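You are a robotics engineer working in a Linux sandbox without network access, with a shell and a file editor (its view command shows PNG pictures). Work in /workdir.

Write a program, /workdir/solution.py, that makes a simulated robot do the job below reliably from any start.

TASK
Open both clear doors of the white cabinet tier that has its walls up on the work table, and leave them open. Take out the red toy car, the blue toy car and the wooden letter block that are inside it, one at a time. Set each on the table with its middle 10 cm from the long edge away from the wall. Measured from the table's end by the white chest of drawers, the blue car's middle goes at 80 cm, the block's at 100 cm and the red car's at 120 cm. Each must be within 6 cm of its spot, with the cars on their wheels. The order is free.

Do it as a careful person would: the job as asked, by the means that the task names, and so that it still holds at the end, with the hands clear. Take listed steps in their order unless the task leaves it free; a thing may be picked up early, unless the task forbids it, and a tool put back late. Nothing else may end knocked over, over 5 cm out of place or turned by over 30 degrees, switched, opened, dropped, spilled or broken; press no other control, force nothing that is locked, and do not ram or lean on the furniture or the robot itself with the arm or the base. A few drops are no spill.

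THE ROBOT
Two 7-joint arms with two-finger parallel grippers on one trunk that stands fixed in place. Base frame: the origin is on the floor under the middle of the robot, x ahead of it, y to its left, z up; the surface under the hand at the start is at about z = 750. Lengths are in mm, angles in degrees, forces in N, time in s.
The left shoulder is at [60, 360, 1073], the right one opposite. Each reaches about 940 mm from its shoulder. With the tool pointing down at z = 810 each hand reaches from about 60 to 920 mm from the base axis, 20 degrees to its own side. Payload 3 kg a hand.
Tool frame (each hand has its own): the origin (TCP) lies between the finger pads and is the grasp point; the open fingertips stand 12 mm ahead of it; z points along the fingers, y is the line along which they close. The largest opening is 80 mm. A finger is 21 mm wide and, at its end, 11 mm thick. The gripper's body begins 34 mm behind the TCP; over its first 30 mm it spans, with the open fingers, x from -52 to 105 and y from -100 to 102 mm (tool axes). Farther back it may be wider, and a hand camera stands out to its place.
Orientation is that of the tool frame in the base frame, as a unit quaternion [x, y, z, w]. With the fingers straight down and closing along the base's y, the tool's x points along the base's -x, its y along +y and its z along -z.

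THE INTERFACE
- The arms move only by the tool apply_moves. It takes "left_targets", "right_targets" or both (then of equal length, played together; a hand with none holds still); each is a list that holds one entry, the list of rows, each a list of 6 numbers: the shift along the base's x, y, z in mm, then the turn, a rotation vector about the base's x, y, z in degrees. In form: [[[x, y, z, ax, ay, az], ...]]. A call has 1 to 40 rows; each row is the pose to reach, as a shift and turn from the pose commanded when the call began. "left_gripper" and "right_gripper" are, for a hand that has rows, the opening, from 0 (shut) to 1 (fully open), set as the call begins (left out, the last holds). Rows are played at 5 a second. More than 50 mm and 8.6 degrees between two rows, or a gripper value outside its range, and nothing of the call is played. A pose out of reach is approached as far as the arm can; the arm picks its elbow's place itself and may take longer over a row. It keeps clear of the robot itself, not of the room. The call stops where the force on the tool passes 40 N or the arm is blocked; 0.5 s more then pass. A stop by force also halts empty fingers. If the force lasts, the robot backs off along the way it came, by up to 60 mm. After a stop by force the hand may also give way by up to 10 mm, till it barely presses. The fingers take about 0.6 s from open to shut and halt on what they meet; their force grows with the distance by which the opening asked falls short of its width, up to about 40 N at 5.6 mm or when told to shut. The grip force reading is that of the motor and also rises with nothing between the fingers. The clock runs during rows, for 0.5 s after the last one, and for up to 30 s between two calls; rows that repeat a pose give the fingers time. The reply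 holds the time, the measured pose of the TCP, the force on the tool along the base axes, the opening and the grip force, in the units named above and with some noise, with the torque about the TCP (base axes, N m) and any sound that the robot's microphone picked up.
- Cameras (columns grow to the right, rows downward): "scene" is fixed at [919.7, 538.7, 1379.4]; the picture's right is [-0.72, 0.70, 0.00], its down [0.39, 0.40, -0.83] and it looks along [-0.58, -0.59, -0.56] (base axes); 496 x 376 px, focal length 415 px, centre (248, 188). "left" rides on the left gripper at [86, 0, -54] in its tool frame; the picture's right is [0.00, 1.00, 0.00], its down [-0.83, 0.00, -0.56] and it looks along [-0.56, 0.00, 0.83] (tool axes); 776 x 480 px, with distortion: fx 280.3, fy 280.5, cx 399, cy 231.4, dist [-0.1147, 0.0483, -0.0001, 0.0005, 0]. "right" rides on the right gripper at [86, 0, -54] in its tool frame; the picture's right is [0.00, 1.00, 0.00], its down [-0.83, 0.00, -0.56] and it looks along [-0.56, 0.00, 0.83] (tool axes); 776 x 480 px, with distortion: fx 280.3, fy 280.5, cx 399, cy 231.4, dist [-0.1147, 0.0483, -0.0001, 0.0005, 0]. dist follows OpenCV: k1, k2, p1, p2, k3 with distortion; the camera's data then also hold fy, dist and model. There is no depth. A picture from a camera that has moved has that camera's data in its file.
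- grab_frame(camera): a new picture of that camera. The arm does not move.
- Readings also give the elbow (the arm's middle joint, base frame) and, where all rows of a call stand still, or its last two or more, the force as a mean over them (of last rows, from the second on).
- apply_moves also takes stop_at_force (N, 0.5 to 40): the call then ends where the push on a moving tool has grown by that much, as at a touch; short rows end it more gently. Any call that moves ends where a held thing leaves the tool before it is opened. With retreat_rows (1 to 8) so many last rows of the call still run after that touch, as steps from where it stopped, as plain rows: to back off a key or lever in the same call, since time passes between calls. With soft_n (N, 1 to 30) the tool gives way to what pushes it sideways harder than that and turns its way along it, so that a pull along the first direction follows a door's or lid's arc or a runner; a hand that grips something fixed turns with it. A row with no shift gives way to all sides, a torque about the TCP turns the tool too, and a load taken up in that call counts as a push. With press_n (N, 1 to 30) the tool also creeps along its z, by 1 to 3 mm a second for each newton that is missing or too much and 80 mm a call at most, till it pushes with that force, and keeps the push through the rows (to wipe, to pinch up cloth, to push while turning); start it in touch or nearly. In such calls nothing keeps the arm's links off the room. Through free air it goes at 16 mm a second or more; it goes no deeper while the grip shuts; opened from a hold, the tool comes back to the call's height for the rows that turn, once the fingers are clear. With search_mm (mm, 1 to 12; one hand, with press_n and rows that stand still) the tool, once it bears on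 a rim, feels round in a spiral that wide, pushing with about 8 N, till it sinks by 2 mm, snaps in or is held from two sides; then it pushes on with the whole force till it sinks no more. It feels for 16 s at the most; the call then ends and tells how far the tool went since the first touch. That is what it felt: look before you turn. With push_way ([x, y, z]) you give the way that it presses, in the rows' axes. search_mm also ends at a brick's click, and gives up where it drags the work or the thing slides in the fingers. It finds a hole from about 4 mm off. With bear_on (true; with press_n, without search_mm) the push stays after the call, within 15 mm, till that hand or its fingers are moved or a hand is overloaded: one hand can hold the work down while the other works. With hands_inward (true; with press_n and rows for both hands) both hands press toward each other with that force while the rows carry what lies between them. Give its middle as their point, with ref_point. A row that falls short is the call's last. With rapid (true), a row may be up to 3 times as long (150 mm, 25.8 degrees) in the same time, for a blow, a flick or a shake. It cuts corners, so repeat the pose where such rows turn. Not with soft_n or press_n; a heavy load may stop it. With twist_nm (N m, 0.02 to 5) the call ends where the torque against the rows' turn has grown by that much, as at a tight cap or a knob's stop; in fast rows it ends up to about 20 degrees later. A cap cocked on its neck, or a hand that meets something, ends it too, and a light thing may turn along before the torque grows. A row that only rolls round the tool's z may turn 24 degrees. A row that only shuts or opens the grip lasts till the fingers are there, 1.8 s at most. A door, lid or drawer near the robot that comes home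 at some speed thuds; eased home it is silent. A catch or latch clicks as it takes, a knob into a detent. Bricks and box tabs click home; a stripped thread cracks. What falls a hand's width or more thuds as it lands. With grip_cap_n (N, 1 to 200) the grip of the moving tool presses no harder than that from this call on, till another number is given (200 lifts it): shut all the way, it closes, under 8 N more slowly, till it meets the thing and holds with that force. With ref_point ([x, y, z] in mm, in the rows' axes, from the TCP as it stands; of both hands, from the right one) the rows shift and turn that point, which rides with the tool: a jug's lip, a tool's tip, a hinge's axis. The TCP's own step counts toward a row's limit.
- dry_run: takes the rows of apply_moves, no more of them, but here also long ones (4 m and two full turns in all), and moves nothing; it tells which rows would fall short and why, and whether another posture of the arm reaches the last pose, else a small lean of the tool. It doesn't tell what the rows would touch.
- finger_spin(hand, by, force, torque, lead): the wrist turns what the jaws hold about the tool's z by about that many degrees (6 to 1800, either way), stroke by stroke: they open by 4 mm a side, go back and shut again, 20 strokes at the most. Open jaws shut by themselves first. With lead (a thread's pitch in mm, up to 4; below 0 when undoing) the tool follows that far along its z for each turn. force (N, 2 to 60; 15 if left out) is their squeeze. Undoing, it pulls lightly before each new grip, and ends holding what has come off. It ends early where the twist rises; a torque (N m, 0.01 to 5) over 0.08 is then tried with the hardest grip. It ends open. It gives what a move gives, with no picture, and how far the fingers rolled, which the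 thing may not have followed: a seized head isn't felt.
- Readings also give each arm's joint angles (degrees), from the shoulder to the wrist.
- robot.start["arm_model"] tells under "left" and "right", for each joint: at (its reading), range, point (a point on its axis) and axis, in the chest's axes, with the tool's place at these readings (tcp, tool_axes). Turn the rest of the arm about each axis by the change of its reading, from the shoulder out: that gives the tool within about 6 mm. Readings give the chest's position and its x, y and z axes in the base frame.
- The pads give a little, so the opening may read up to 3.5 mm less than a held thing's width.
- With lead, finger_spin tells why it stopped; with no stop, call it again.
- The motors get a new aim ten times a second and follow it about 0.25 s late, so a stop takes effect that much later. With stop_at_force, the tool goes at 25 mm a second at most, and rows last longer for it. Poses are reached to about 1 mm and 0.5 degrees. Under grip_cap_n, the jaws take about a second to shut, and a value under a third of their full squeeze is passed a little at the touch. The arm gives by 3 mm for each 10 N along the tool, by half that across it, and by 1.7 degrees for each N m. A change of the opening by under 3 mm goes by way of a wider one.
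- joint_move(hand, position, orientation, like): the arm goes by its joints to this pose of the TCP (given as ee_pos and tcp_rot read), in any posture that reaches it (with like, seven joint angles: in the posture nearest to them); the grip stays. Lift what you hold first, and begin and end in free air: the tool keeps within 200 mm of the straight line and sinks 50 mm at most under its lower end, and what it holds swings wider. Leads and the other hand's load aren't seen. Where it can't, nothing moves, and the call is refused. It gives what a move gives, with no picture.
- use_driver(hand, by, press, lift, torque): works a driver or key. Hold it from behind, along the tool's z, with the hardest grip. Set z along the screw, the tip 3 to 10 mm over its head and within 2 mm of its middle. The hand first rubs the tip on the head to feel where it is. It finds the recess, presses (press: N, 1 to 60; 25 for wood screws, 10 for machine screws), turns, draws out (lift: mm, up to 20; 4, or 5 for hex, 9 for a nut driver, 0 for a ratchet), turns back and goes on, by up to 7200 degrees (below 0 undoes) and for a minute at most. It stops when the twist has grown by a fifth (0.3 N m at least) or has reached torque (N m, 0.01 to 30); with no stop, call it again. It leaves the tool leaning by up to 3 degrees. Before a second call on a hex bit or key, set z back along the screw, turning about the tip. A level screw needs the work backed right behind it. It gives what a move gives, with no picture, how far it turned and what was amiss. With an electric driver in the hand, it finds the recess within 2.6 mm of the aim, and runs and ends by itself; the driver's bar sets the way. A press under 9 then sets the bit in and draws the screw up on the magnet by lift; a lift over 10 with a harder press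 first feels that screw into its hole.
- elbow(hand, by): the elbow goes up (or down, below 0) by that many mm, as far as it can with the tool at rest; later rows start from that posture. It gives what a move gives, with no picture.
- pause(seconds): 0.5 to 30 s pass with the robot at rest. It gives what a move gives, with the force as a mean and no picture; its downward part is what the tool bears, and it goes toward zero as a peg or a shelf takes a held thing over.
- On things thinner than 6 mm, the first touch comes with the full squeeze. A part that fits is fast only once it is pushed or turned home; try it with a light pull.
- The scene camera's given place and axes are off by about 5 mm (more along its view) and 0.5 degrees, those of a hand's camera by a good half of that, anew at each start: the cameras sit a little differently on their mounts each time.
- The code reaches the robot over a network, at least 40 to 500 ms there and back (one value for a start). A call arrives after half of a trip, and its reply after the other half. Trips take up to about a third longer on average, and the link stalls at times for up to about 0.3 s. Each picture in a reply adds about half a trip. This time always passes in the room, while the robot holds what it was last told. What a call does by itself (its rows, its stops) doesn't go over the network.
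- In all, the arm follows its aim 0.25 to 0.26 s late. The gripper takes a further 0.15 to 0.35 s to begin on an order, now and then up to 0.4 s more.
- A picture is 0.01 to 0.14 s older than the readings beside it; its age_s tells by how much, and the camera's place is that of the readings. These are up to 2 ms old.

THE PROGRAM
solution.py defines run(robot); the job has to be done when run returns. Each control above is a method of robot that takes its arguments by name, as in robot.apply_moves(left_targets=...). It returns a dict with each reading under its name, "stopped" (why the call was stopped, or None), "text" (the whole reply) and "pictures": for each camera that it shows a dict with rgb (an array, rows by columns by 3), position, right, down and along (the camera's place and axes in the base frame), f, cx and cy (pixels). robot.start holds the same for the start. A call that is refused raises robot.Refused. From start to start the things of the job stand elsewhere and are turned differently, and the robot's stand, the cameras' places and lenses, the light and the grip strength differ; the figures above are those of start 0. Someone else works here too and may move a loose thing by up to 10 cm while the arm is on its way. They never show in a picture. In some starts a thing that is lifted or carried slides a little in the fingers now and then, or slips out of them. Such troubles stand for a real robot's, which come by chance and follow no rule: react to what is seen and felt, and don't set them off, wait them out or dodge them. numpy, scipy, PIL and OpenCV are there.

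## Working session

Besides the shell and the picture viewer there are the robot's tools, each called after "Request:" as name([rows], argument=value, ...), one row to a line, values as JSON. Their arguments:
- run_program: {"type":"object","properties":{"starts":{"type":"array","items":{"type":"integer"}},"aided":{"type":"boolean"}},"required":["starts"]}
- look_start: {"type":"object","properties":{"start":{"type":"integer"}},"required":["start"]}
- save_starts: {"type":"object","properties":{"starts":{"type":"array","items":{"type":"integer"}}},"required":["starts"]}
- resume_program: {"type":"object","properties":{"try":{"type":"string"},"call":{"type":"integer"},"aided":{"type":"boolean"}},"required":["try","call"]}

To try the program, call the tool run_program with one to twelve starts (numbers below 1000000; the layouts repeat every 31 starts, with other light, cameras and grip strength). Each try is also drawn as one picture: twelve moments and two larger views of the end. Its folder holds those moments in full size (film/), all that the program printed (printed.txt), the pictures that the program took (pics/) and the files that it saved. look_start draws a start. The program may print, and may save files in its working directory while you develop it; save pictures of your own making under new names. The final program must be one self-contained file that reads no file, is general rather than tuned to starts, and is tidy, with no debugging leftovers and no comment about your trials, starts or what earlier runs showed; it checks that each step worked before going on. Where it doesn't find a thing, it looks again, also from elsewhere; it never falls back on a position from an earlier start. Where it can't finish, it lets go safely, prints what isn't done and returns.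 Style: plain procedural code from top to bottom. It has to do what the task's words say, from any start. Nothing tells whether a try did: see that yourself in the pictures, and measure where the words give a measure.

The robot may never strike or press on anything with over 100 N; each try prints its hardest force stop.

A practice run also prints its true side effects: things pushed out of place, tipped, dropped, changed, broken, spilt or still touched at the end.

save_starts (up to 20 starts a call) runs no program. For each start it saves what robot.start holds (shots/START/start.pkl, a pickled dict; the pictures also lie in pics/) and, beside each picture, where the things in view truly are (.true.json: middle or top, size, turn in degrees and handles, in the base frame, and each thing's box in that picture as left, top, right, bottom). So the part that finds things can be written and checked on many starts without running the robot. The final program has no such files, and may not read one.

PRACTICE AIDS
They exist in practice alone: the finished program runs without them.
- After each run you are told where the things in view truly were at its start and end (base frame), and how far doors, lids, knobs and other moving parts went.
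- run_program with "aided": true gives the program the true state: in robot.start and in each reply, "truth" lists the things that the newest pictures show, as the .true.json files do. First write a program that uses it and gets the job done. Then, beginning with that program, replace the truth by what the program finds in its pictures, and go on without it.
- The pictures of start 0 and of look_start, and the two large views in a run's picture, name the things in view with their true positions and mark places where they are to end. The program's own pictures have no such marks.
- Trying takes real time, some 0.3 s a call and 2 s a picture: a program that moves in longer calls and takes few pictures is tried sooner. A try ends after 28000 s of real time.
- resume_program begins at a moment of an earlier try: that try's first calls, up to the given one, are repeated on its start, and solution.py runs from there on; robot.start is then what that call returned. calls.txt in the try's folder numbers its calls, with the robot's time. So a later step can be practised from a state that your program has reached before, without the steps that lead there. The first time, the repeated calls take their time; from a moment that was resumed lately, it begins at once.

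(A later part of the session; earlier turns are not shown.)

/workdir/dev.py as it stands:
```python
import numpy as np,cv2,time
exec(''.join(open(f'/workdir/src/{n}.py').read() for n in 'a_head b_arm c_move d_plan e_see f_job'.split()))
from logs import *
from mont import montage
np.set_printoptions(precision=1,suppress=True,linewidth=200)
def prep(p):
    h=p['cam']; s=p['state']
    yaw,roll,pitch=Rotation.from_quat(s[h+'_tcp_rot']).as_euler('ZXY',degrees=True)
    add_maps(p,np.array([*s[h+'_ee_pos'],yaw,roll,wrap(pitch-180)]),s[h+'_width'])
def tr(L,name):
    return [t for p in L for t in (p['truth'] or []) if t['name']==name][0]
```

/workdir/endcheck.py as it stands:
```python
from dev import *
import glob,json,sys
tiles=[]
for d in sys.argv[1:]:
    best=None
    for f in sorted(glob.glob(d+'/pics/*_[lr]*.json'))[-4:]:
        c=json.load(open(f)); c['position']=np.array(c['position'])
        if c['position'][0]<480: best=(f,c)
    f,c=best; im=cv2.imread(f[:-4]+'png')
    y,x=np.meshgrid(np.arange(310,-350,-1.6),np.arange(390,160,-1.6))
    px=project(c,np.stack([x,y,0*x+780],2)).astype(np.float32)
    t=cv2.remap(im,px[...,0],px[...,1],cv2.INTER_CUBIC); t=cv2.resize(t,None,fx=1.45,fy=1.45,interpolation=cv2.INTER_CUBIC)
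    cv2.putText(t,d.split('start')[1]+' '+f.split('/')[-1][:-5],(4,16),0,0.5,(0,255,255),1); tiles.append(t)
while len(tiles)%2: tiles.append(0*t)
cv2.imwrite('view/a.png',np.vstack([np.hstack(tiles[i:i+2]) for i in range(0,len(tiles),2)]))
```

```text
truly, at the start (base frame, mm): base tier left door middle [584.0, 15.0, 871.0], turned to 0.0 degrees (shut 0.0, open 150.0); base tier right door middle [584.0, -203.0, 871.0], turned to 0.0 degrees (shut 0.0, open 150.0); toy car middle [765.0, 16.0, 794.0], turned -90.0 degrees; work table front strip top [305.0, -50.0, 750.0], turned -90.0 degrees; toy car middle [765.0, -204.0, 794.0], turned -90.0 degrees; letter block middle [735.0, -94.0, 781.0], turned -90.0 degrees; base tier left snap bead middle [785.0, 139.0, 967.0], slid to 0.0 (shut 0.0, open 4.0); base tier right snap bead middle [785.0, -328.0, 967.0], slid to 0.0 (shut 0.0, open 4.0); base tier front snap bead middle [586.0, -94.0, 967.0], slid to 0.0 (shut 0.0, open 4.0); base tier left side panel middle [785.0, 141.0, 872.0], turned to 90.0 degrees (shut 0.0, open 90.0); base tier right side panel middle [785.0, -329.0, 872.0], turned to 90.0 degrees (shut 0.0, open 90.0); rubber mallet middle [515.0, -520.0, 779.0], turned -86.0 degrees; base tier door frame middle [584.0, -94.0, 846.0], turned to 90.0 degrees (shut 0.0, open 90.0); next tier right side panel middle [710.0, 334.0, 779.0], turned to -0.0 degrees (shut 0.0, open 90.0); next tier right door middle [612.0, 367.0, 768.0], turned to -0.0 degrees (shut 0.0, open 150.0); base tier middle [785.0, -94.0, 769.0], turned -90.0 degrees
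truly, at the end (base frame, mm): base tier left door middle [506.0, 188.0, 871.0], turned to 131.8 degrees (shut 0.0, open 150.0); base tier right door middle [510.0, -381.0, 871.0], turned to 135.2 degrees (shut 0.0, open 150.0); toy car middle [271.0, 159.0, 781.0], turned -90.0 degrees; work table front strip top [305.0, -50.0, 750.0], turned -90.0 degrees; toy car middle [275.0, -238.0, 781.0], turned 90.0 degrees; letter block middle [272.0, -40.0, 768.0], turned -90.0 degrees; rubber mallet middle [515.0, -520.0, 779.0], turned -86.0 degrees; sponge middle [510.0, -770.0, 766.0]; next tier left door middle [612.0, 585.0, 768.0], turned to -0.0 degrees (shut 0.0, open 150.0); rolled socks middle [519.0, 852.0, 776.0]; next tier door frame middle [587.0, 476.0, 768.0], turned to -0.0 degrees (shut 0.0, open 90.0); next tier left side panel middle [710.0, 618.0, 779.0], turned to -0.0 degrees (shut 0.0, open 90.0)
truly, parts that move: base tier left door turns from 0 (shut) to 150 (open) degrees: 0 at the start, 0 to 131.8 on the way, 131.8 at the end; base tier right door turns from 0 (shut) to 150 (open) degrees: 0 at the start, 0 to 135.2 on the way, 135.2 at the end; base tier left snap bead slides from 0 (shut) to 4 (open) mm: 0 at the start, 0 to 0 on the way, 0 at the end; base tier right snap bead slides from 0 (shut) to 4 (open) mm: 0 at the start, 0 to 0 on the way, 0 at the end; base tier front snap bead slides from 0 (shut) to 4 (open) mm: 0 at the start, 0 to 0 on the way, 0 at the end; base tier left side panel turns from 0 (shut) to 90 (open) degrees: 90 at the start, 90 to 90 on the way, 90 at the end; base tier right side panel turns from 0 (shut) to 90 (open) degrees: 90 at the start, 90 to 90 on the way, 90 at the end; base tier door frame turns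 from 0 (shut) to 90 (open) degrees: 90 at the start, 90 to 90 on the way, 90 at the end
A toy slipped out of the right hand, 116 mm over the table.
A toy slipped out of the right hand, 117 mm over the table.
A toy slipped out of the right hand, 85 mm over the table.
Done: both doors are open and the three toys are on their spots.

start 6202: the program ran to its end; ended at 490 s after 198 calls; force stops 0; side effects: none; picture: runs/028_start6202/film.png
truly, at the start (base frame, mm): base tier left door middle [615.0, 109.0, 871.0], turned to 0.0 degrees (shut 0.0, open 150.0); base tier right door middle [615.0, -109.0, 871.0], turned to 0.0 degrees (shut 0.0, open 150.0); toy car middle [796.0, 110.0, 794.0], turned -90.0 degrees; work table front strip top [355.0, 0.0, 750.0], turned -90.0 degrees; toy car middle [796.0, -110.0, 794.0], turned -90.0 degrees; letter block middle [766.0, 0.0, 781.0], turned -90.0 degrees; base tier front snap bead middle [617.0, 0.0, 967.0], slid to 0.0 (shut 0.0, open 4.0); base tier right side panel middle [816.0, -235.0, 872.0], turned to 90.0 degrees (shut 0.0, open 90.0); base tier left snap bead middle [816.0, 233.0, 967.0], slid to 0.0 (shut 0.0, open 4.0); base tier door frame middle [615.0, 0.0, 846.0], turned to 90.0 degrees (shut 0.0, open 90.0); rubber mallet middle [565.0, -470.0, 779.0], turned -86.0 degrees; base tier left side panel middle [816.0, 235.0, 872.0], turned to 90.0 degrees (shut 0.0, open 90.0); next tier right door middle [643.0, 461.0, 768.0], turned to -0.0 degrees (shut 0.0, open 150.0); next tier right side panel middle [741.0, 428.0, 779.0], turned to -0.0 degrees (shut 0.0, open 90.0)
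truly, at the end (base frame, mm): base tier left door middle [539.0, 286.0, 871.0], turned to 134.2 degrees (shut 0.0, open 150.0); base tier right door middle [543.0, -288.0, 871.0], turned to 136.4 degrees (shut 0.0, open 150.0); toy car middle [327.0, 205.0, 781.0], turned 90.0 degrees; work table front strip top [355.0, 0.0, 750.0], turned -90.0 degrees; toy car middle [329.0, -195.0, 781.0], turned 1.0 degrees; letter block middle [327.0, 6.0, 768.0], turned -101.0 degrees; sponge middle [560.0, -720.0, 766.0]; rubber mallet middle [565.0, -470.0, 779.0], turned -86.0 degrees; next tier door frame middle [618.0, 570.0, 768.0], turned to -0.0 degrees (shut 0.0, open 90.0); next tier left door middle [643.0, 679.0, 768.0], turned to -0.0 degrees (shut 0.0, open 150.0); rolled socks middle [569.0, 902.0, 776.0]
truly, parts that move: base tier left door turns from 0 (shut) to 150 (open) degrees: 0 at the start, 0 to 134.3 on the way, 134.2 at the end; base tier right door turns from 0 (shut) to 150 (open) degrees: 0 at the start, 0 to 136.4 on the way, 136.4 at the end; base tier front snap bead slides from 0 (shut) to 4 (open) mm: 0 at the start, 0 to 0 on the way, 0 at the end; base tier right side panel turns from 0 (shut) to 90 (open) degrees: 90 at the start, 90 to 90 on the way, 90 at the end; base tier left snap bead slides from 0 (shut) to 4 (open) mm: 0 at the start, 0 to 0 on the way, 0 at the end; base tier door frame turns from 0 (shut) to 90 (open) degrees: 90 at the start, 89.9 to 90 on the way, 90 at the end; base tier left side panel turns from 0 (shut) to 90 (open) degrees: 90 at the start, 90 to 90 on the way, 90 at the end; next tier right door turns from 0 (shut) to 150 (open) degrees: -0 at the start, -0 to -0 on the way, -0 at the end
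A toy slipped out of the left hand, 142 mm over the table.
A toy slipped out of the left hand, 264 mm over the table.
A toy slipped out of the right hand, 276 mm over the table.
A toy slipped out of the right hand, 274 mm over the table.
Done: both doors are open and the three toys are on their spots.

start 6204: the program ran to its end; ended at 305 s after 124 calls; force stops 0; side effects: none; picture: runs/028_start6204/film.png
truly, at the start (base frame, mm): base tier left door middle [561.0, 59.0, 871.0], turned to 0.0 degrees (shut 0.0, open 150.0); base tier right door middle [561.0, -159.0, 871.0], turned to 0.0 degrees (shut 0.0, open 150.0); toy car middle [742.0, 60.0, 794.0], turned -90.0 degrees; work table front strip top [305.0, -50.0, 750.0], turned -90.0 degrees; toy car middle [742.0, -160.0, 794.0], turned -90.0 degrees; letter block middle [712.0, -50.0, 781.0], turned -90.0 degrees; base tier front snap bead middle [563.0, -50.0, 967.0], slid to 0.0 (shut 0.0, open 4.0); base tier left snap bead middle [762.0, 183.0, 967.0], slid to 0.0 (shut 0.0, open 4.0); base tier door frame middle [561.0, -50.0, 846.0], turned to 90.0 degrees (shut 0.0, open 90.0); base tier right snap bead middle [762.0, -284.0, 967.0], slid to 0.0 (shut 0.0, open 4.0); base tier left side panel middle [762.0, 185.0, 872.0], turned to 90.0 degrees (shut 0.0, open 90.0); base tier right side panel middle [762.0, -285.0, 872.0], turned to 90.0 degrees (shut 0.0, open 90.0); next tier right door middle [589.0, 411.0, 768.0], turned to -0.0 degrees (shut 0.0, open 150.0); next tier right side panel middle [687.0, 378.0, 779.0], turned to -0.0 degrees (shut 0.0, open 90.0); base tier middle [762.0, -50.0, 769.0], turned -90.0 degrees; next tier door frame middle [564.0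, 520.0, 768.0], turned to -0.0 degrees (shut 0.0, open 90.0)
truly, at the end (base frame, mm): base tier left door middle [485.0, 235.0, 871.0], turned to 134.1 degrees (shut 0.0, open 150.0); base tier right door middle [486.0, -336.0, 871.0], turned to 134.0 degrees (shut 0.0, open 150.0); toy car middle [284.0, 152.0, 781.0], turned 90.0 degrees; work table front strip top [305.0, -50.0, 750.0], turned -90.0 degrees; toy car middle [278.0, -241.0, 781.0], turned -90.0 degrees; letter block middle [280.0, -43.0, 768.0], turned -90.0 degrees; rubber mallet middle [515.0, -520.0, 779.0], turned -86.0 degrees; sponge middle [510.0, -770.0, 766.0]; next tier left door middle [589.0, 629.0, 768.0], turned to -0.0 degrees (shut 0.0, open 150.0); next tier door frame middle [564.0, 520.0, 768.0], turned to -0.0 degrees (shut 0.0, open 90.0); rolled socks middle [519.0, 852.0, 776.0]; next tier left side panel middle [687.0, 662.0, 779.0], turned to -0.0 degrees (shut 0.0, open 90.0)
truly, parts that move: base tier left door turns from 0 (shut) to 150 (open) degrees: 0 at the start, 0 to 134.1 on the way, 134.1 at the end; base tier right door turns from 0 (shut) to 150 (open) degrees: 0 at the start, 0 to 134.3 on the way, 134 at the end; base tier front snap bead slides from 0 (shut) to 4 (open) mm: 0 at the start, 0 to 0.1 on the way, 0 at the end; base tier left snap bead slides from 0 (shut) to 4 (open) mm: 0 at the start, 0 to 0 on the way, 0 at the end; base tier door frame turns from 0 (shut) to 90 (open) degrees: 90 at the start, 89.8 to 90 on the way, 90 at the end; base tier right snap bead slides from 0 (shut) to 4 (open) mm: 0 at the start, 0 to 0 on the way, 0 at the end; base tier left side panel turns from 0 (shut) to 90 (open) degrees: 90 at the start, 90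 to 90 on the way, 90 at the end; base tier right side panel turns from 0 (shut) to 90 (open) degrees: 90 at the start, 90 to 90 on the way, 90 at the end
Done: both doors are open and the three toys are on their spots.

start 6200: the program ran to its end; ended at 338 s after 120 calls; force stops 0; side effects: none; picture: runs/028_start6200/film.png
truly, at the start (base frame, mm): base tier left door middle [559.0, 109.0, 871.0], turned to 0.0 degrees (shut 0.0, open 150.0); base tier right door middle [559.0, -109.0, 871.0], turned to 0.0 degrees (shut 0.0, open 150.0); toy car middle [740.0, 110.0, 794.0], turned -90.0 degrees; work table front strip top [305.0, 0.0, 750.0], turned -90.0 degrees; toy car middle [740.0, -110.0, 794.0], turned -90.0 degrees; letter block middle [710.0, 0.0, 781.0], turned -90.0 degrees; base tier right snap bead middle [760.0, -234.0, 967.0], slid to 0.0 (shut 0.0, open 4.0); base tier left snap bead middle [760.0, 233.0, 967.0], slid to 0.0 (shut 0.0, open 4.0); base tier right side panel middle [760.0, -235.0, 872.0], turned to 90.0 degrees (shut 0.0, open 90.0); base tier left side panel middle [760.0, 235.0, 872.0], turned to 90.0 degrees (shut 0.0, open 90.0); base tier front snap bead middle [561.0, 0.0, 967.0], slid to 0.0 (shut 0.0, open 4.0); next tier right side panel middle [685.0, 428.0, 779.0], turned to -0.0 degrees (shut 0.0, open 90.0); next tier right door middle [587.0, 461.0, 768.0], turned to -0.0 degrees (shut 0.0, open 150.0); base tier door frame middle [559.0, 0.0, 846.0], turned to 90.0 degrees (shut 0.0, open 90.0); rubber mallet middle [515.0, -470.0, 779.0], turned -86.0 degrees; next tier door frame middle [562.0, 570.0, 768.0], turned to -0.0 degrees (shut 0.0, open 90.0)
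truly, at the end (base frame, mm): base tier left door middle [476.0, 281.0, 871.0], turned to 134.4 degrees (shut 0.0, open 150.0); base tier right door middle [483.0, -293.0, 871.0], turned to 136.2 degrees (shut 0.0, open 150.0); toy car middle [279.0, 205.0, 781.0], turned -46.0 degrees; work table front strip top [305.0, 0.0, 750.0], turned -90.0 degrees; toy car middle [279.0, -195.0, 781.0], turned -135.0 degrees; letter block middle [277.0, 8.0, 768.0], turned -90.0 degrees; rubber mallet middle [515.0, -470.0, 779.0], turned -86.0 degrees; sponge middle [510.0, -720.0, 766.0]; next tier door frame middle [562.0, 570.0, 768.0], turned to -0.0 degrees (shut 0.0, open 90.0); next tier left door middle [587.0, 679.0, 768.0], turned to -0.0 degrees (shut 0.0, open 150.0); next tier right door middle [587.0, 461.0, 768.0], turned to -0.0 degrees (shut 0.0, open 150.0); rolled socks middle [519.0, 902.0, 776.0]; next tier left side panel middle [685.0, 712.0, 779.0], turned to -0.0 degrees (shut 0.0, open 90.0); spray bottle trigger middle [744.0, -909.0, 975.0], turned to -0.0 degrees (shut 0.0, open 20.0)
truly, parts that move: base tier left door turns from 0 (shut) to 150 (open) degrees: 0 at the start, 0 to 134.4 on the way, 134.4 at the end; base tier right door turns from 0 (shut) to 150 (open) degrees: 0 at the start, 0 to 136.9 on the way, 136.2 at the end; base tier right snap bead slides from 0 (shut) to 4 (open) mm: 0 at the start, 0 to 0 on the way, 0 at the end; base tier left snap bead slides from 0 (shut) to 4 (open) mm: 0 at the start, 0 to 0 on the way, 0 at the end; base tier right side panel turns from 0 (shut) to 90 (open) degrees: 90 at the start, 90 to 90 on the way, 90 at the end; base tier left side panel turns from 0 (shut) to 90 (open) degrees: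 90 at the start, 89.9 to 90 on the way, 90 at the end; base tier front snap bead slides from 0 (shut) to 4 (open) mm: 0 at the start, 0 to 0 on the way, 0 at the end; next tier right side panel turns from 0 (shut) to 90 (open) degrees: -0 at the start, -0 to -0 on the way, -0 at the end
Done: both doors are open and the three toys are on their spots.

start 6211: the program ran to its end; ended at 452 s after 195 calls; force stops 0; side effects: none; picture: runs/028_start6211/film.png
truly, at the start (base frame, mm): base tier left door middle [608.0, 109.0, 871.0], turned to 0.0 degrees (shut 0.0, open 150.0); base tier right door middle [608.0, -109.0, 871.0], turned to 0.0 degrees (shut 0.0, open 150.0); toy car middle [789.0, 110.0, 794.0], turned -90.0 degrees; work table front strip top [305.0, 0.0, 750.0], turned -90.0 degrees; toy car middle [789.0, -110.0, 794.0], turned -90.0 degrees; letter block middle [759.0, 0.0, 781.0], turned -90.0 degrees; base tier front snap bead middle [610.0, 0.0, 967.0], slid to 0.0 (shut 0.0, open 4.0); base tier right side panel middle [809.0, -235.0, 872.0], turned to 90.0 degrees (shut 0.0, open 90.0); base tier left snap bead middle [809.0, 233.0, 967.0], slid to 0.0 (shut 0.0, open 4.0); base tier door frame middle [608.0, 0.0, 846.0], turned to 90.0 degrees (shut 0.0, open 90.0); base tier left side panel middle [809.0, 235.0, 872.0], turned to 90.0 degrees (shut 0.0, open 90.0); rubber mallet middle [515.0, -470.0, 779.0], turned -86.0 degrees; next tier right door middle [636.0, 461.0, 768.0], turned to -0.0 degrees (shut 0.0, open 150.0); base tier middle [809.0, 0.0, 769.0], turned -90.0 degrees
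truly, at the end (base frame, mm): base tier left door middle [531.0, 284.0, 871.0], turned to 133.4 degrees (shut 0.0, open 150.0); base tier right door middle [535.0, -288.0, 871.0], turned to 135.2 degrees (shut 0.0, open 150.0); toy car middle [274.0, 194.0, 781.0], turned 73.0 degrees; work table front strip top [305.0, 0.0, 750.0], turned -90.0 degrees; toy car middle [276.0, -190.0, 781.0], turned 90.0 degrees; letter block middle [272.0, 8.0, 768.0], turned 0.0 degrees; rubber mallet middle [515.0, -470.0, 779.0], turned -86.0 degrees; sponge middle [510.0, -720.0, 766.0]; next tier door frame middle [611.0, 570.0, 768.0], turned to -0.0 degrees (shut 0.0, open 90.0); next tier left door middle [636.0, 679.0, 768.0], turned to -0.0 degrees (shut 0.0, open 150.0); rolled socks middle [519.0, 902.0, 776.0]; spray bottle trigger middle [744.0, -909.0, 975.0], turned to -0.0 degrees (shut 0.0, open 20.0); next tier right door middle [636.0, 461.0, 768.0], turned to -0.0 degrees (shut 0.0, open 150.0)
truly, parts that move: base tier left door turns from 0 (shut) to 150 (open) degrees: 0 at the start, 0 to 133.7 on the way, 133.4 at the end; base tier right door turns from 0 (shut) to 150 (open) degrees: 0 at the start, 0 to 135.5 on the way, 135.2 at the end; base tier front snap bead slides from 0 (shut) to 4 (open) mm: 0 at the start, 0 to 0 on the way, 0 at the end; base tier right side panel turns from 0 (shut) to 90 (open) degrees: 90 at the start, 90 to 90 on the way, 90 at the end; base tier left snap bead slides from 0 (shut) to 4 (open) mm: 0 at the start, 0 to 0 on the way, 0 at the end; base tier door frame turns from 0 (shut) to 90 (open) degrees: 90 at the start, 90 to 90 on the way, 90 at the end; base tier left side panel turns from 0 (shut) to 90 (open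) degrees: 90 at the start, 90 to 90 on the way, 90 at the end; next tier right door turns from 0 (shut) to 150 (open) degrees: -0 at the start, -0 to -0 on the way, -0 at the end
A toy slipped out of the left hand, 81 mm over the table.
A toy slipped out of the right hand, 82 mm over the table.
A toy slipped out of the right hand, 276 mm over the table.
Done: both doors are open and the three toys are on their spots.

start 6212: the program ran to its end; ended at 463 s after 163 calls; force stops 0; side effects: none; picture: runs/028_start6212/film.png
truly, at the start (base frame, mm): base tier left door middle [597.0, 109.0, 871.0], turned to 0.0 degrees (shut 0.0, open 150.0); base tier right door middle [597.0, -109.0, 871.0], turned to 0.0 degrees (shut 0.0, open 150.0); toy car middle [778.0, 110.0, 794.0], turned -90.0 degrees; work table front strip top [305.0, 0.0, 750.0], turned -90.0 degrees; toy car middle [778.0, -110.0, 794.0], turned -90.0 degrees; letter block middle [748.0, 0.0, 781.0], turned -90.0 degrees; base tier right side panel middle [798.0, -235.0, 872.0], turned to 90.0 degrees (shut 0.0, open 90.0); base tier front snap bead middle [599.0, 0.0, 967.0], slid to 0.0 (shut 0.0, open 4.0); base tier left snap bead middle [798.0, 233.0, 967.0], slid to 0.0 (shut 0.0, open 4.0); base tier door frame middle [597.0, 0.0, 846.0], turned to 90.0 degrees (shut 0.0, open 90.0); base tier left side panel middle [798.0, 235.0, 872.0], turned to 90.0 degrees (shut 0.0, open 90.0); next tier right door middle [625.0, 461.0, 768.0], turned to -0.0 degrees (shut 0.0, open 150.0); next tier right side panel middle [723.0, 428.0, 779.0], turned to -0.0 degrees (shut 0.0, open 90.0); rubber mallet middle [515.0, -470.0, 779.0], turned -86.0 degrees; base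 tier middle [798.0, 0.0, 769.0], turned -90.0 degrees
truly, at the end (base frame, mm): base tier left door middle [521.0, 285.0, 871.0], turned to 134.0 degrees (shut 0.0, open 150.0); base tier right door middle [522.0, -287.0, 871.0], turned to 135.6 degrees (shut 0.0, open 150.0); toy car middle [277.0, 204.0, 781.0], turned 90.0 degrees; work table front strip top [305.0, 0.0, 750.0], turned -90.0 degrees; toy car middle [278.0, -199.0, 781.0], turned 90.0 degrees; letter block middle [279.0, 3.0, 768.0], turned -179.0 degrees; rubber mallet middle [515.0, -470.0, 779.0], turned -86.0 degrees; sponge middle [510.0, -720.0, 766.0]; next tier door frame middle [600.0, 570.0, 768.0], turned to -0.0 degrees (shut 0.0, open 90.0); next tier left door middle [625.0, 679.0, 768.0], turned to -0.0 degrees (shut 0.0, open 150.0); rolled socks middle [519.0, 902.0, 776.0]; next tier right door middle [625.0, 461.0, 768.0], turned to -0.0 degrees (shut 0.0, open 150.0)
truly, parts that move: base tier left door turns from 0 (shut) to 150 (open) degrees: 0 at the start, 0 to 134 on the way, 134 at the end; base tier right door turns from 0 (shut) to 150 (open) degrees: 0 at the start, 0 to 135.6 on the way, 135.6 at the end; base tier right side panel turns from 0 (shut) to 90 (open) degrees: 90 at the start, 90 to 90 on the way, 90 at the end; base tier front snap bead slides from 0 (shut) to 4 (open) mm: 0 at the start, 0 to 0.1 on the way, 0 at the end; base tier left snap bead slides from 0 (shut) to 4 (open) mm: 0 at the start, 0 to 0 on the way, 0 at the end; base tier door frame turns from 0 (shut) to 90 (open) degrees: 90 at the start, 89.8 to 90 on the way, 90 at the end; base tier left side panel turns from 0 (shut) to 90 (open) degrees: 90 at the start, 90 to 90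 on the way, 90 at the end; next tier right door turns from 0 (shut) to 150 (open) degrees: -0 at the start, -0 to -0 on the way, -0 at the end
Done: both doors are open and the three toys are on their spots.

start 6216: the program ran to its end; ended at 367 s after 135 calls; force stops 0; side effects: none; picture: runs/028_start6216/film.png
truly, at the start (base frame, mm): base tier left door middle [563.0, 59.0, 871.0], turned to 0.0 degrees (shut 0.0, open 150.0); base tier right door middle [563.0, -159.0, 871.0], turned to 0.0 degrees (shut 0.0, open 150.0); toy car middle [744.0, 60.0, 794.0], turned -90.0 degrees; work table front strip top [305.0, -50.0, 750.0], turned -90.0 degrees; toy car middle [744.0, -160.0, 794.0], turned -90.0 degrees; letter block middle [714.0, -50.0, 781.0], turned -90.0 degrees; base tier left snap bead middle [764.0, 183.0, 967.0], slid to 0.0 (shut 0.0, open 4.0); base tier front snap bead middle [565.0, -50.0, 967.0], slid to 0.0 (shut 0.0, open 4.0); base tier left side panel middle [764.0, 185.0, 872.0], turned to 90.0 degrees (shut 0.0, open 90.0); base tier door frame middle [563.0, -50.0, 846.0], turned to 90.0 degrees (shut 0.0, open 90.0); base tier right snap bead middle [764.0, -284.0, 967.0], slid to 0.0 (shut 0.0, open 4.0); next tier right side panel middle [689.0, 378.0, 779.0], turned to -0.0 degrees (shut 0.0, open 90.0); base tier right side panel middle [764.0, -285.0, 872.0], turned to 90.0 degrees (shut 0.0, open 90.0); next tier right door middle [591.0, 411.0, 768.0], turned to -0.0 degrees (shut 0.0, open 150.0); next tier back snap bead middle [691.0, 520.0, 766.0], slid to 0.0 (shut 0.0, open 4.0); next tier door frame middle [566.0, 520.0, 768.0], turned to -0.0 degrees (shut 0.0, open 90.0)
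truly, at the end (base frame, mm): base tier left door middle [483.0, 232.0, 871.0], turned to 133.6 degrees (shut 0.0, open 150.0); base tier right door middle [487.0, -338.0, 871.0], turned to 134.0 degrees (shut 0.0, open 150.0); toy car middle [281.0, 158.0, 781.0], turned 90.0 degrees; work table front strip top [305.0, -50.0, 750.0], turned -90.0 degrees; toy car middle [279.0, -240.0, 781.0], turned -90.0 degrees; letter block middle [282.0, -41.0, 768.0], turned -90.0 degrees; rubber mallet middle [515.0, -520.0, 779.0], turned -86.0 degrees; sponge middle [510.0, -770.0, 766.0]; next tier left door middle [591.0, 629.0, 768.0], turned to -0.0 degrees (shut 0.0, open 150.0); next tier door frame middle [566.0, 520.0, 768.0], turned to -0.0 degrees (shut 0.0, open 90.0); rolled socks middle [519.0, 852.0, 776.0]; next tier left side panel middle [689.0, 662.0, 779.0], turned to -0.0 degrees (shut 0.0, open 90.0)
truly, parts that move: base tier left door turns from 0 (shut) to 150 (open) degrees: 0 at the start, 0 to 133.9 on the way, 133.6 at the end; base tier right door turns from 0 (shut) to 150 (open) degrees: 0 at the start, 0 to 134.5 on the way, 134 at the end; base tier left snap bead slides from 0 (shut) to 4 (open) mm: 0 at the start, 0 to 0 on the way, 0 at the end; base tier front snap bead slides from 0 (shut) to 4 (open) mm: 0 at the start, 0 to 0 on the way, 0 at the end; base tier left side panel turns from 0 (shut) to 90 (open) degrees: 90 at the start, 90 to 90 on the way, 90 at the end; base tier door frame turns from 0 (shut) to 90 (open) degrees: 90 at the start, 90 to 90 on the way, 90 at the end; base tier right snap bead slides from 0 (shut) to 4 (open) mm: 0 at the start, 0 to 0 on the way, 0 at the end; next tier right side panel turns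 from 0 (shut) to 90 (open) degrees: -0 at the start, -0 to -0 on the way, -0 at the end
Done: both doors are open and the three toys are on their spots.

start 6217: the program ran to its end; ended at 348 s after 134 calls; force stops 0; side effects: none; picture: runs/028_start6217/film.png
truly, at the start (base frame, mm): base tier left door middle [604.0, 109.0, 871.0], turned to 0.0 degrees (shut 0.0, open 150.0); base tier right door middle [604.0, -109.0, 871.0], turned to 0.0 degrees (shut 0.0, open 150.0); toy car middle [785.0, 110.0, 794.0], turned -90.0 degrees; work table front strip top [355.0, 0.0, 750.0], turned -90.0 degrees; toy car middle [785.0, -110.0, 794.0], turned -90.0 degrees; letter block middle [755.0, 0.0, 781.0], turned -90.0 degrees; base tier front snap bead middle [606.0, 0.0, 967.0], slid to 0.0 (shut 0.0, open 4.0); base tier right side panel middle [805.0, -235.0, 872.0], turned to 90.0 degrees (shut 0.0, open 90.0); base tier left side panel middle [805.0, 235.0, 872.0], turned to 90.0 degrees (shut 0.0, open 90.0); base tier door frame middle [604.0, 0.0, 846.0], turned to 90.0 degrees (shut 0.0, open 90.0); next tier right door middle [632.0, 461.0, 768.0], turned to -0.0 degrees (shut 0.0, open 150.0); next tier right side panel middle [730.0, 428.0, 779.0], turned to -0.0 degrees (shut 0.0, open 90.0); rubber mallet middle [565.0, -470.0, 779.0], turned -86.0 degrees; next tier door frame middle [607.0, 570.0, 768.0], turned to -0.0 degrees (shut 0.0, open 90.0)
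truly, at the end (base frame, mm): base tier left door middle [524.0, 281.0, 871.0], turned to 133.6 degrees (shut 0.0, open 150.0); base tier right door middle [529.0, -290.0, 871.0], turned to 134.7 degrees (shut 0.0, open 150.0); toy car middle [332.0, 200.0, 781.0], turned -180.0 degrees; work table front strip top [355.0, 0.0, 750.0], turned -90.0 degrees; toy car middle [329.0, -199.0, 781.0], turned 0.0 degrees; letter block middle [327.0, 1.0, 768.0], turned -90.0 degrees; sponge middle [560.0, -720.0, 766.0]; rubber mallet middle [565.0, -470.0, 779.0], turned -86.0 degrees; next tier door frame middle [607.0, 570.0, 768.0], turned to -0.0 degrees (shut 0.0, open 90.0); next tier left door middle [632.0, 679.0, 768.0], turned to -0.0 degrees (shut 0.0, open 150.0); rolled socks middle [569.0, 902.0, 776.0]; next tier right door middle [632.0, 461.0, 768.0], turned to -0.0 degrees (shut 0.0, open 150.0)
truly, parts that move: base tier left door turns from 0 (shut) to 150 (open) degrees: 0 at the start, 0 to 133.6 on the way, 133.6 at the end; base tier right door turns from 0 (shut) to 150 (open) degrees: 0 at the start, 0 to 135.2 on the way, 134.7 at the end; base tier front snap bead slides from 0 (shut) to 4 (open) mm: 0 at the start, 0 to 0 on the way, 0 at the end; base tier right side panel turns from 0 (shut) to 90 (open) degrees: 90 at the start, 90 to 90 on the way, 90 at the end; base tier left side panel turns from 0 (shut) to 90 (open) degrees: 90 at the start, 90 to 90 on the way, 90 at the end; base tier door frame turns from 0 (shut) to 90 (open) degrees: 90 at the start, 89.9 to 90 on the way, 90 at the end; next tier right door turns from 0 (shut) to 150 (open) degrees: -0 at the start, -0 to -0 on the way, -0 at the end; next tier right side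 panel turns from 0 (shut) to 90 (open) degrees: -0 at the start, -0 to -0 on the way, -0 at the end
A toy slipped out of the right hand, 274 mm over the table.
A toy slipped out of the right hand, 278 mm over the table.
Done: both doors are open and the three toys are on their spots.

start 6207: the program ran to its end; ended at 352 s after 137 calls; force stops 0; side effects: none; picture: runs/028_start6207/film.png
truly, at the start (base frame, mm): base tier left door middle [584.0, 87.0, 871.0], turned to 0.0 degrees (shut 0.0, open 150.0); base tier right door middle [584.0, -131.0, 871.0], turned to 0.0 degrees (shut 0.0, open 150.0); toy car middle [765.0, 88.0, 794.0], turned -90.0 degrees; work table front strip top [305.0, 0.0, 750.0], turned -90.0 degrees; toy car middle [765.0, -132.0, 794.0], turned -90.0 degrees; letter block middle [735.0, -22.0, 781.0], turned -90.0 degrees; base tier left snap bead middle [785.0, 211.0, 967.0], slid to 0.0 (shut 0.0, open 4.0); base tier left side panel middle [785.0, 213.0, 872.0], turned to 90.0 degrees (shut 0.0, open 90.0); base tier front snap bead middle [586.0, -22.0, 967.0], slid to 0.0 (shut 0.0, open 4.0); base tier right snap bead middle [785.0, -255.0, 967.0], slid to 0.0 (shut 0.0, open 4.0); base tier door frame middle [584.0, -22.0, 846.0], turned to 90.0 degrees (shut 0.0, open 90.0); base tier right side panel middle [785.0, -257.0, 872.0], turned to 90.0 degrees (shut 0.0, open 90.0); next tier right side panel middle [710.0, 406.0, 779.0], turned to -0.0 degrees (shut 0.0, open 90.0); next tier right door middle [612.0, 439.0, 768.0], turned to -0.0 degrees (shut 0.0, open 150.0); base tier middle [785.0, -22.0, 769.0], turned -90.0 degrees; base tier back snap bead middle [984.0, -22.0, 967.0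], slid to 0.0 (shut 0.0, open 4.0)
truly, at the end (base frame, mm): base tier left door middle [505.0, 262.0, 871.0], turned to 133.6 degrees (shut 0.0, open 150.0); base tier right door middle [509.0, -310.0, 871.0], turned to 135.0 degrees (shut 0.0, open 150.0); toy car middle [276.0, 203.0, 781.0], turned 0.0 degrees; work table front strip top [305.0, 0.0, 750.0], turned -90.0 degrees; toy car middle [277.0, -199.0, 781.0], turned 90.0 degrees; letter block middle [274.0, 3.0, 768.0], turned 0.0 degrees; rubber mallet middle [515.0, -470.0, 779.0], turned -86.0 degrees; sponge middle [510.0, -720.0, 766.0]; next tier left door middle [612.0, 657.0, 768.0], turned to -0.0 degrees (shut 0.0, open 150.0); next tier door frame middle [587.0, 548.0, 768.0], turned to -0.0 degrees (shut 0.0, open 90.0); rolled socks middle [519.0, 902.0, 776.0]; next tier right door middle [612.0, 439.0, 768.0], turned to -0.0 degrees (shut 0.0, open 150.0); next tier left side panel middle [710.0, 690.0, 779.0], turned to -0.0 degrees (shut 0.0, open 90.0)
truly, parts that move: base tier left door turns from 0 (shut) to 150 (open) degrees: 0 at the start, 0 to 133.6 on the way, 133.6 at the end; base tier right door turns from 0 (shut) to 150 (open) degrees: 0 at the start, 0 to 135.3 on the way, 135 at the end; base tier left snap bead slides from 0 (shut) to 4 (open) mm: 0 at the start, 0 to 0 on the way, 0 at the end; base tier left side panel turns from 0 (shut) to 90 (open) degrees: 90 at the start, 90 to 90 on the way, 90 at the end; base tier front snap bead slides from 0 (shut) to 4 (open) mm: 0 at the start, 0 to 0 on the way, 0 at the end; base tier right snap bead slides from 0 (shut) to 4 (open) mm: 0 at the start, 0 to 0 on the way, 0 at the end; base tier door frame turns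 from 0 (shut) to 90 (open) degrees: 90 at the start, 90 to 90 on the way, 90 at the end; base tier right side panel turns from 0 (shut) to 90 (open) degrees: 90 at the start, 90 to 90 on the way, 90 at the end
Done: both doors are open and the three toys are on their spots.
```

```bash
cd /workdir && cmp solution.py runs/028_start6207/solution.py && echo "solution.py = the version tried" && grep -n "open(\|pickle\|truth\|import os" solution.py; cat runs/028_*/printed.txt | grep -c slipped; grep -l slipped runs/028_*/printed.txt | wc -l; sed -i "s/if c\['position'\]\[0\]<480: best=(f,c)/if c['position'][0]<480 and (best is None or abs(c['position'][1])<100): best=(f,c)/; s/\[-4:\]/[-8:]/" endcheck.py; python - <<'EOF'
import numpy as np
R={6223:((330,0),[(328,205),(328,4),(328,-194)]),6228:((330,0),[(335,200),(333,0),(331,-200)]),6218:((280,-50),[(282,156),(282,-38),(281,-245)]),
6222:((280,-50),[(271,159),(272,-40),(275,-238)]),6202:((330,0),[(327,205),(327,6),(329,-195)]),6204:((280,-50),[(284,152),(280,-43),(278,-241)]),
6200:((280,0),[(279,205),(277,8),(279,-195)]),6211:((280,0),[(274,194),(272,8),(276,-190)]),6212:((280,0),[(277,204),(279,3),(278,-199)]),
6216:((280,-50),[(281,158),(282,-41),(279,-240)]),6217:((330,0),[(332,200),(327,1),(329,-199)]),6207:((280,0),[(276,203),(274,3),(277,-199)])}
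print({s:round(float(np.linalg.norm(np.array(p)-g-np.array([(0,200),(0,0),(0,-200)]),axis=1).max())) for s,(g,p) in R.items()})
EOF
python endcheck.py runs/028_*
```

```text
solution.py = the version tried
780:def swing_open(job, hand, angle):
799:            if swing_open(job, hand, angle):
13
5
{6223: 6, 6228: 5, 6218: 12, 6222: 13, 6202: 7, 6204: 9, 6200: 9, 6211: 11, 6212: 5, 6216: 10, 6217: 3, 6207: 7}
```

View /workdir/view/a.png

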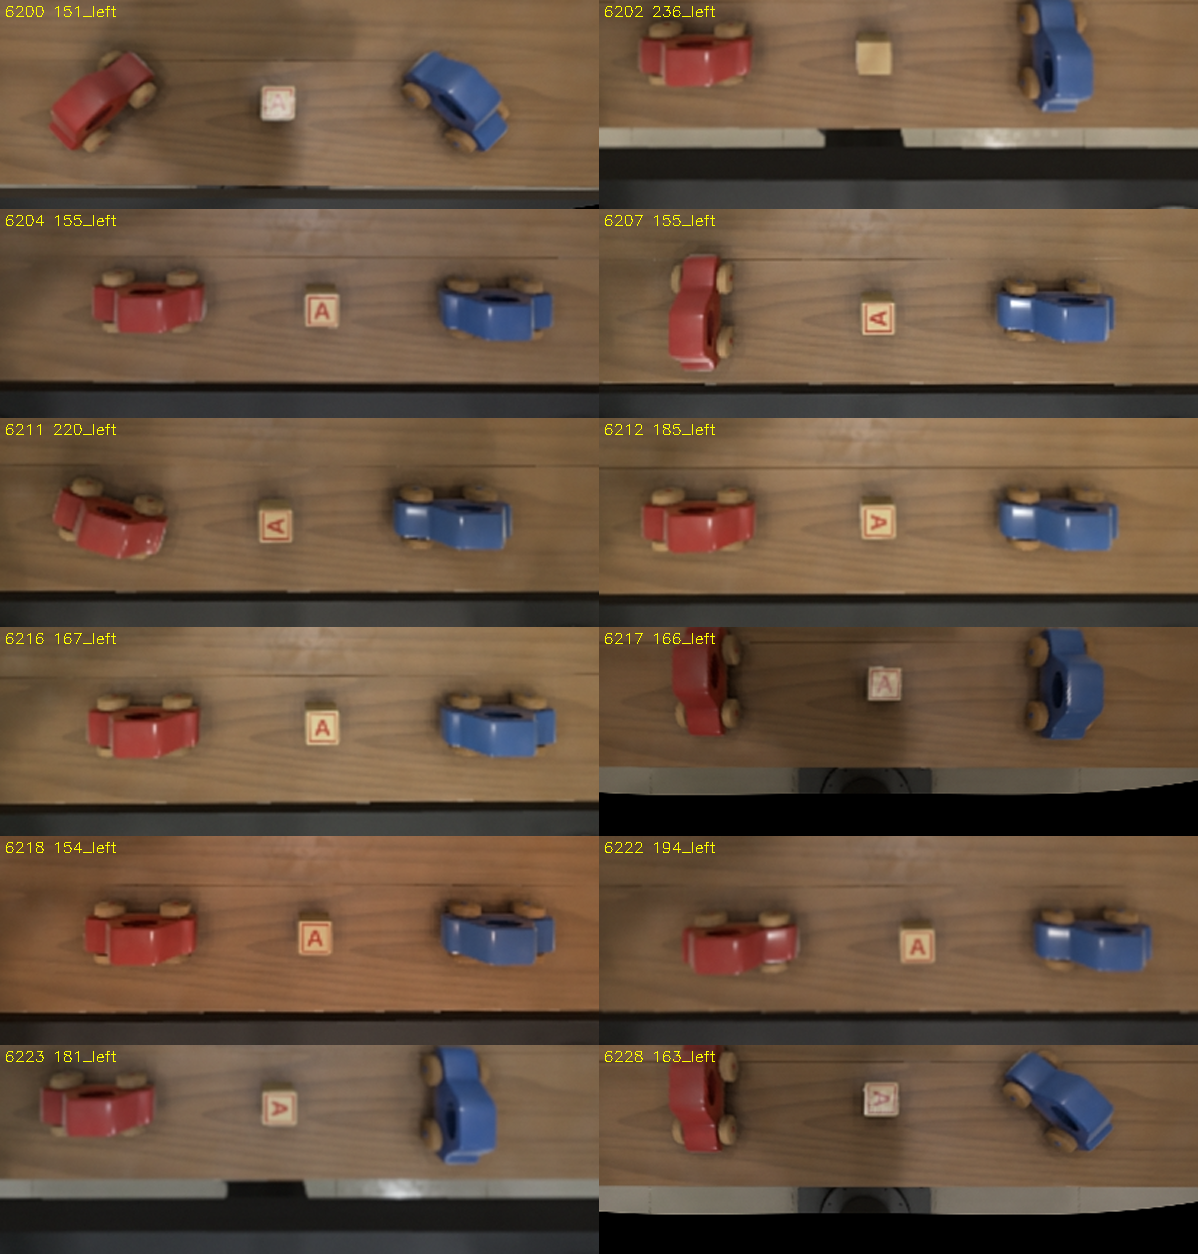

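```bash
cd /workdir && wc -l solution.py && python3 -m py_compile solution.py && echo compiled && ls -la --time-style=full-iso solution.py && grep -nE "open\(|pickle|np\.load|imread|truth|imwrite|\.save\(" solution.py; ls -d */ | head -50; find . -name "solution*.py" -newer start0 2>/dev/null | xargs md5sum | sort | tail -20; md5sum solution.py
```

```text
964 solution.py
compiled
-rw-r--r-- 1 agent agent 48569 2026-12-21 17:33:26.070498271 +0000 solution.py
780:def swing_open(job, hand, angle):
799:            if swing_open(job, hand, angle):
__pycache__/
pics/
runs/
shots/
src/
src_bak_008/
src_bak_012/
src_bak_021/
src_bak_024/
src_bak_027/
start0/
view/
714f18b2585ee38756de094f66561f44  ./runs/028_start6212/solution.py
714f18b2585ee38756de094f66561f44  ./runs/028_start6216/solution.py
714f18b2585ee38756de094f66561f44  ./runs/028_start6217/solution.py
714f18b2585ee38756de094f66561f44  ./runs/028_start6218/solution.py
714f18b2585ee38756de094f66561f44  ./runs/028_start6222/solution.py
714f18b2585ee38756de094f66561f44  ./runs/028_start6223/solution.py
714f18b2585ee38756de094f66561f44  ./runs/028_start6228/solution.py
714f18b2585ee38756de094f66561f44  ./solution.py
fd17fdd87c01d16cd50426f4877e6695  ./runs/025_start101/solution.py
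fd17fdd87c01d16cd50426f4877e6695  ./runs/025_start102/solution.py
fd17fdd87c01d16cd50426f4877e6695  ./runs/025_start103/solution.py
fd17fdd87c01d16cd50426f4877e6695  ./runs/025_start77/solution.py
fd17fdd87c01d16cd50426f4877e6695  ./runs/026_start130/solution.py
fd17fdd87c01d16cd50426f4877e6695  ./runs/026_start131/solution.py
fd17fdd87c01d16cd50426f4877e6695  ./runs/026_start135/solution.py
fd17fdd87c01d16cd50426f4877e6695  ./runs/026_start136/solution.py
fd17fdd87c01d16cd50426f4877e6695  ./runs/026_start138/solution.py
fd17fdd87c01d16cd50426f4877e6695  ./runs/026_start140/solution.py
fd17fdd87c01d16cd50426f4877e6695  ./runs/026_start141/solution.py
fd17fdd87c01d16cd50426f4877e6695  ./runs/026_start143/solution.py
714f18b2585ee38756de094f66561f44  solution.py
```

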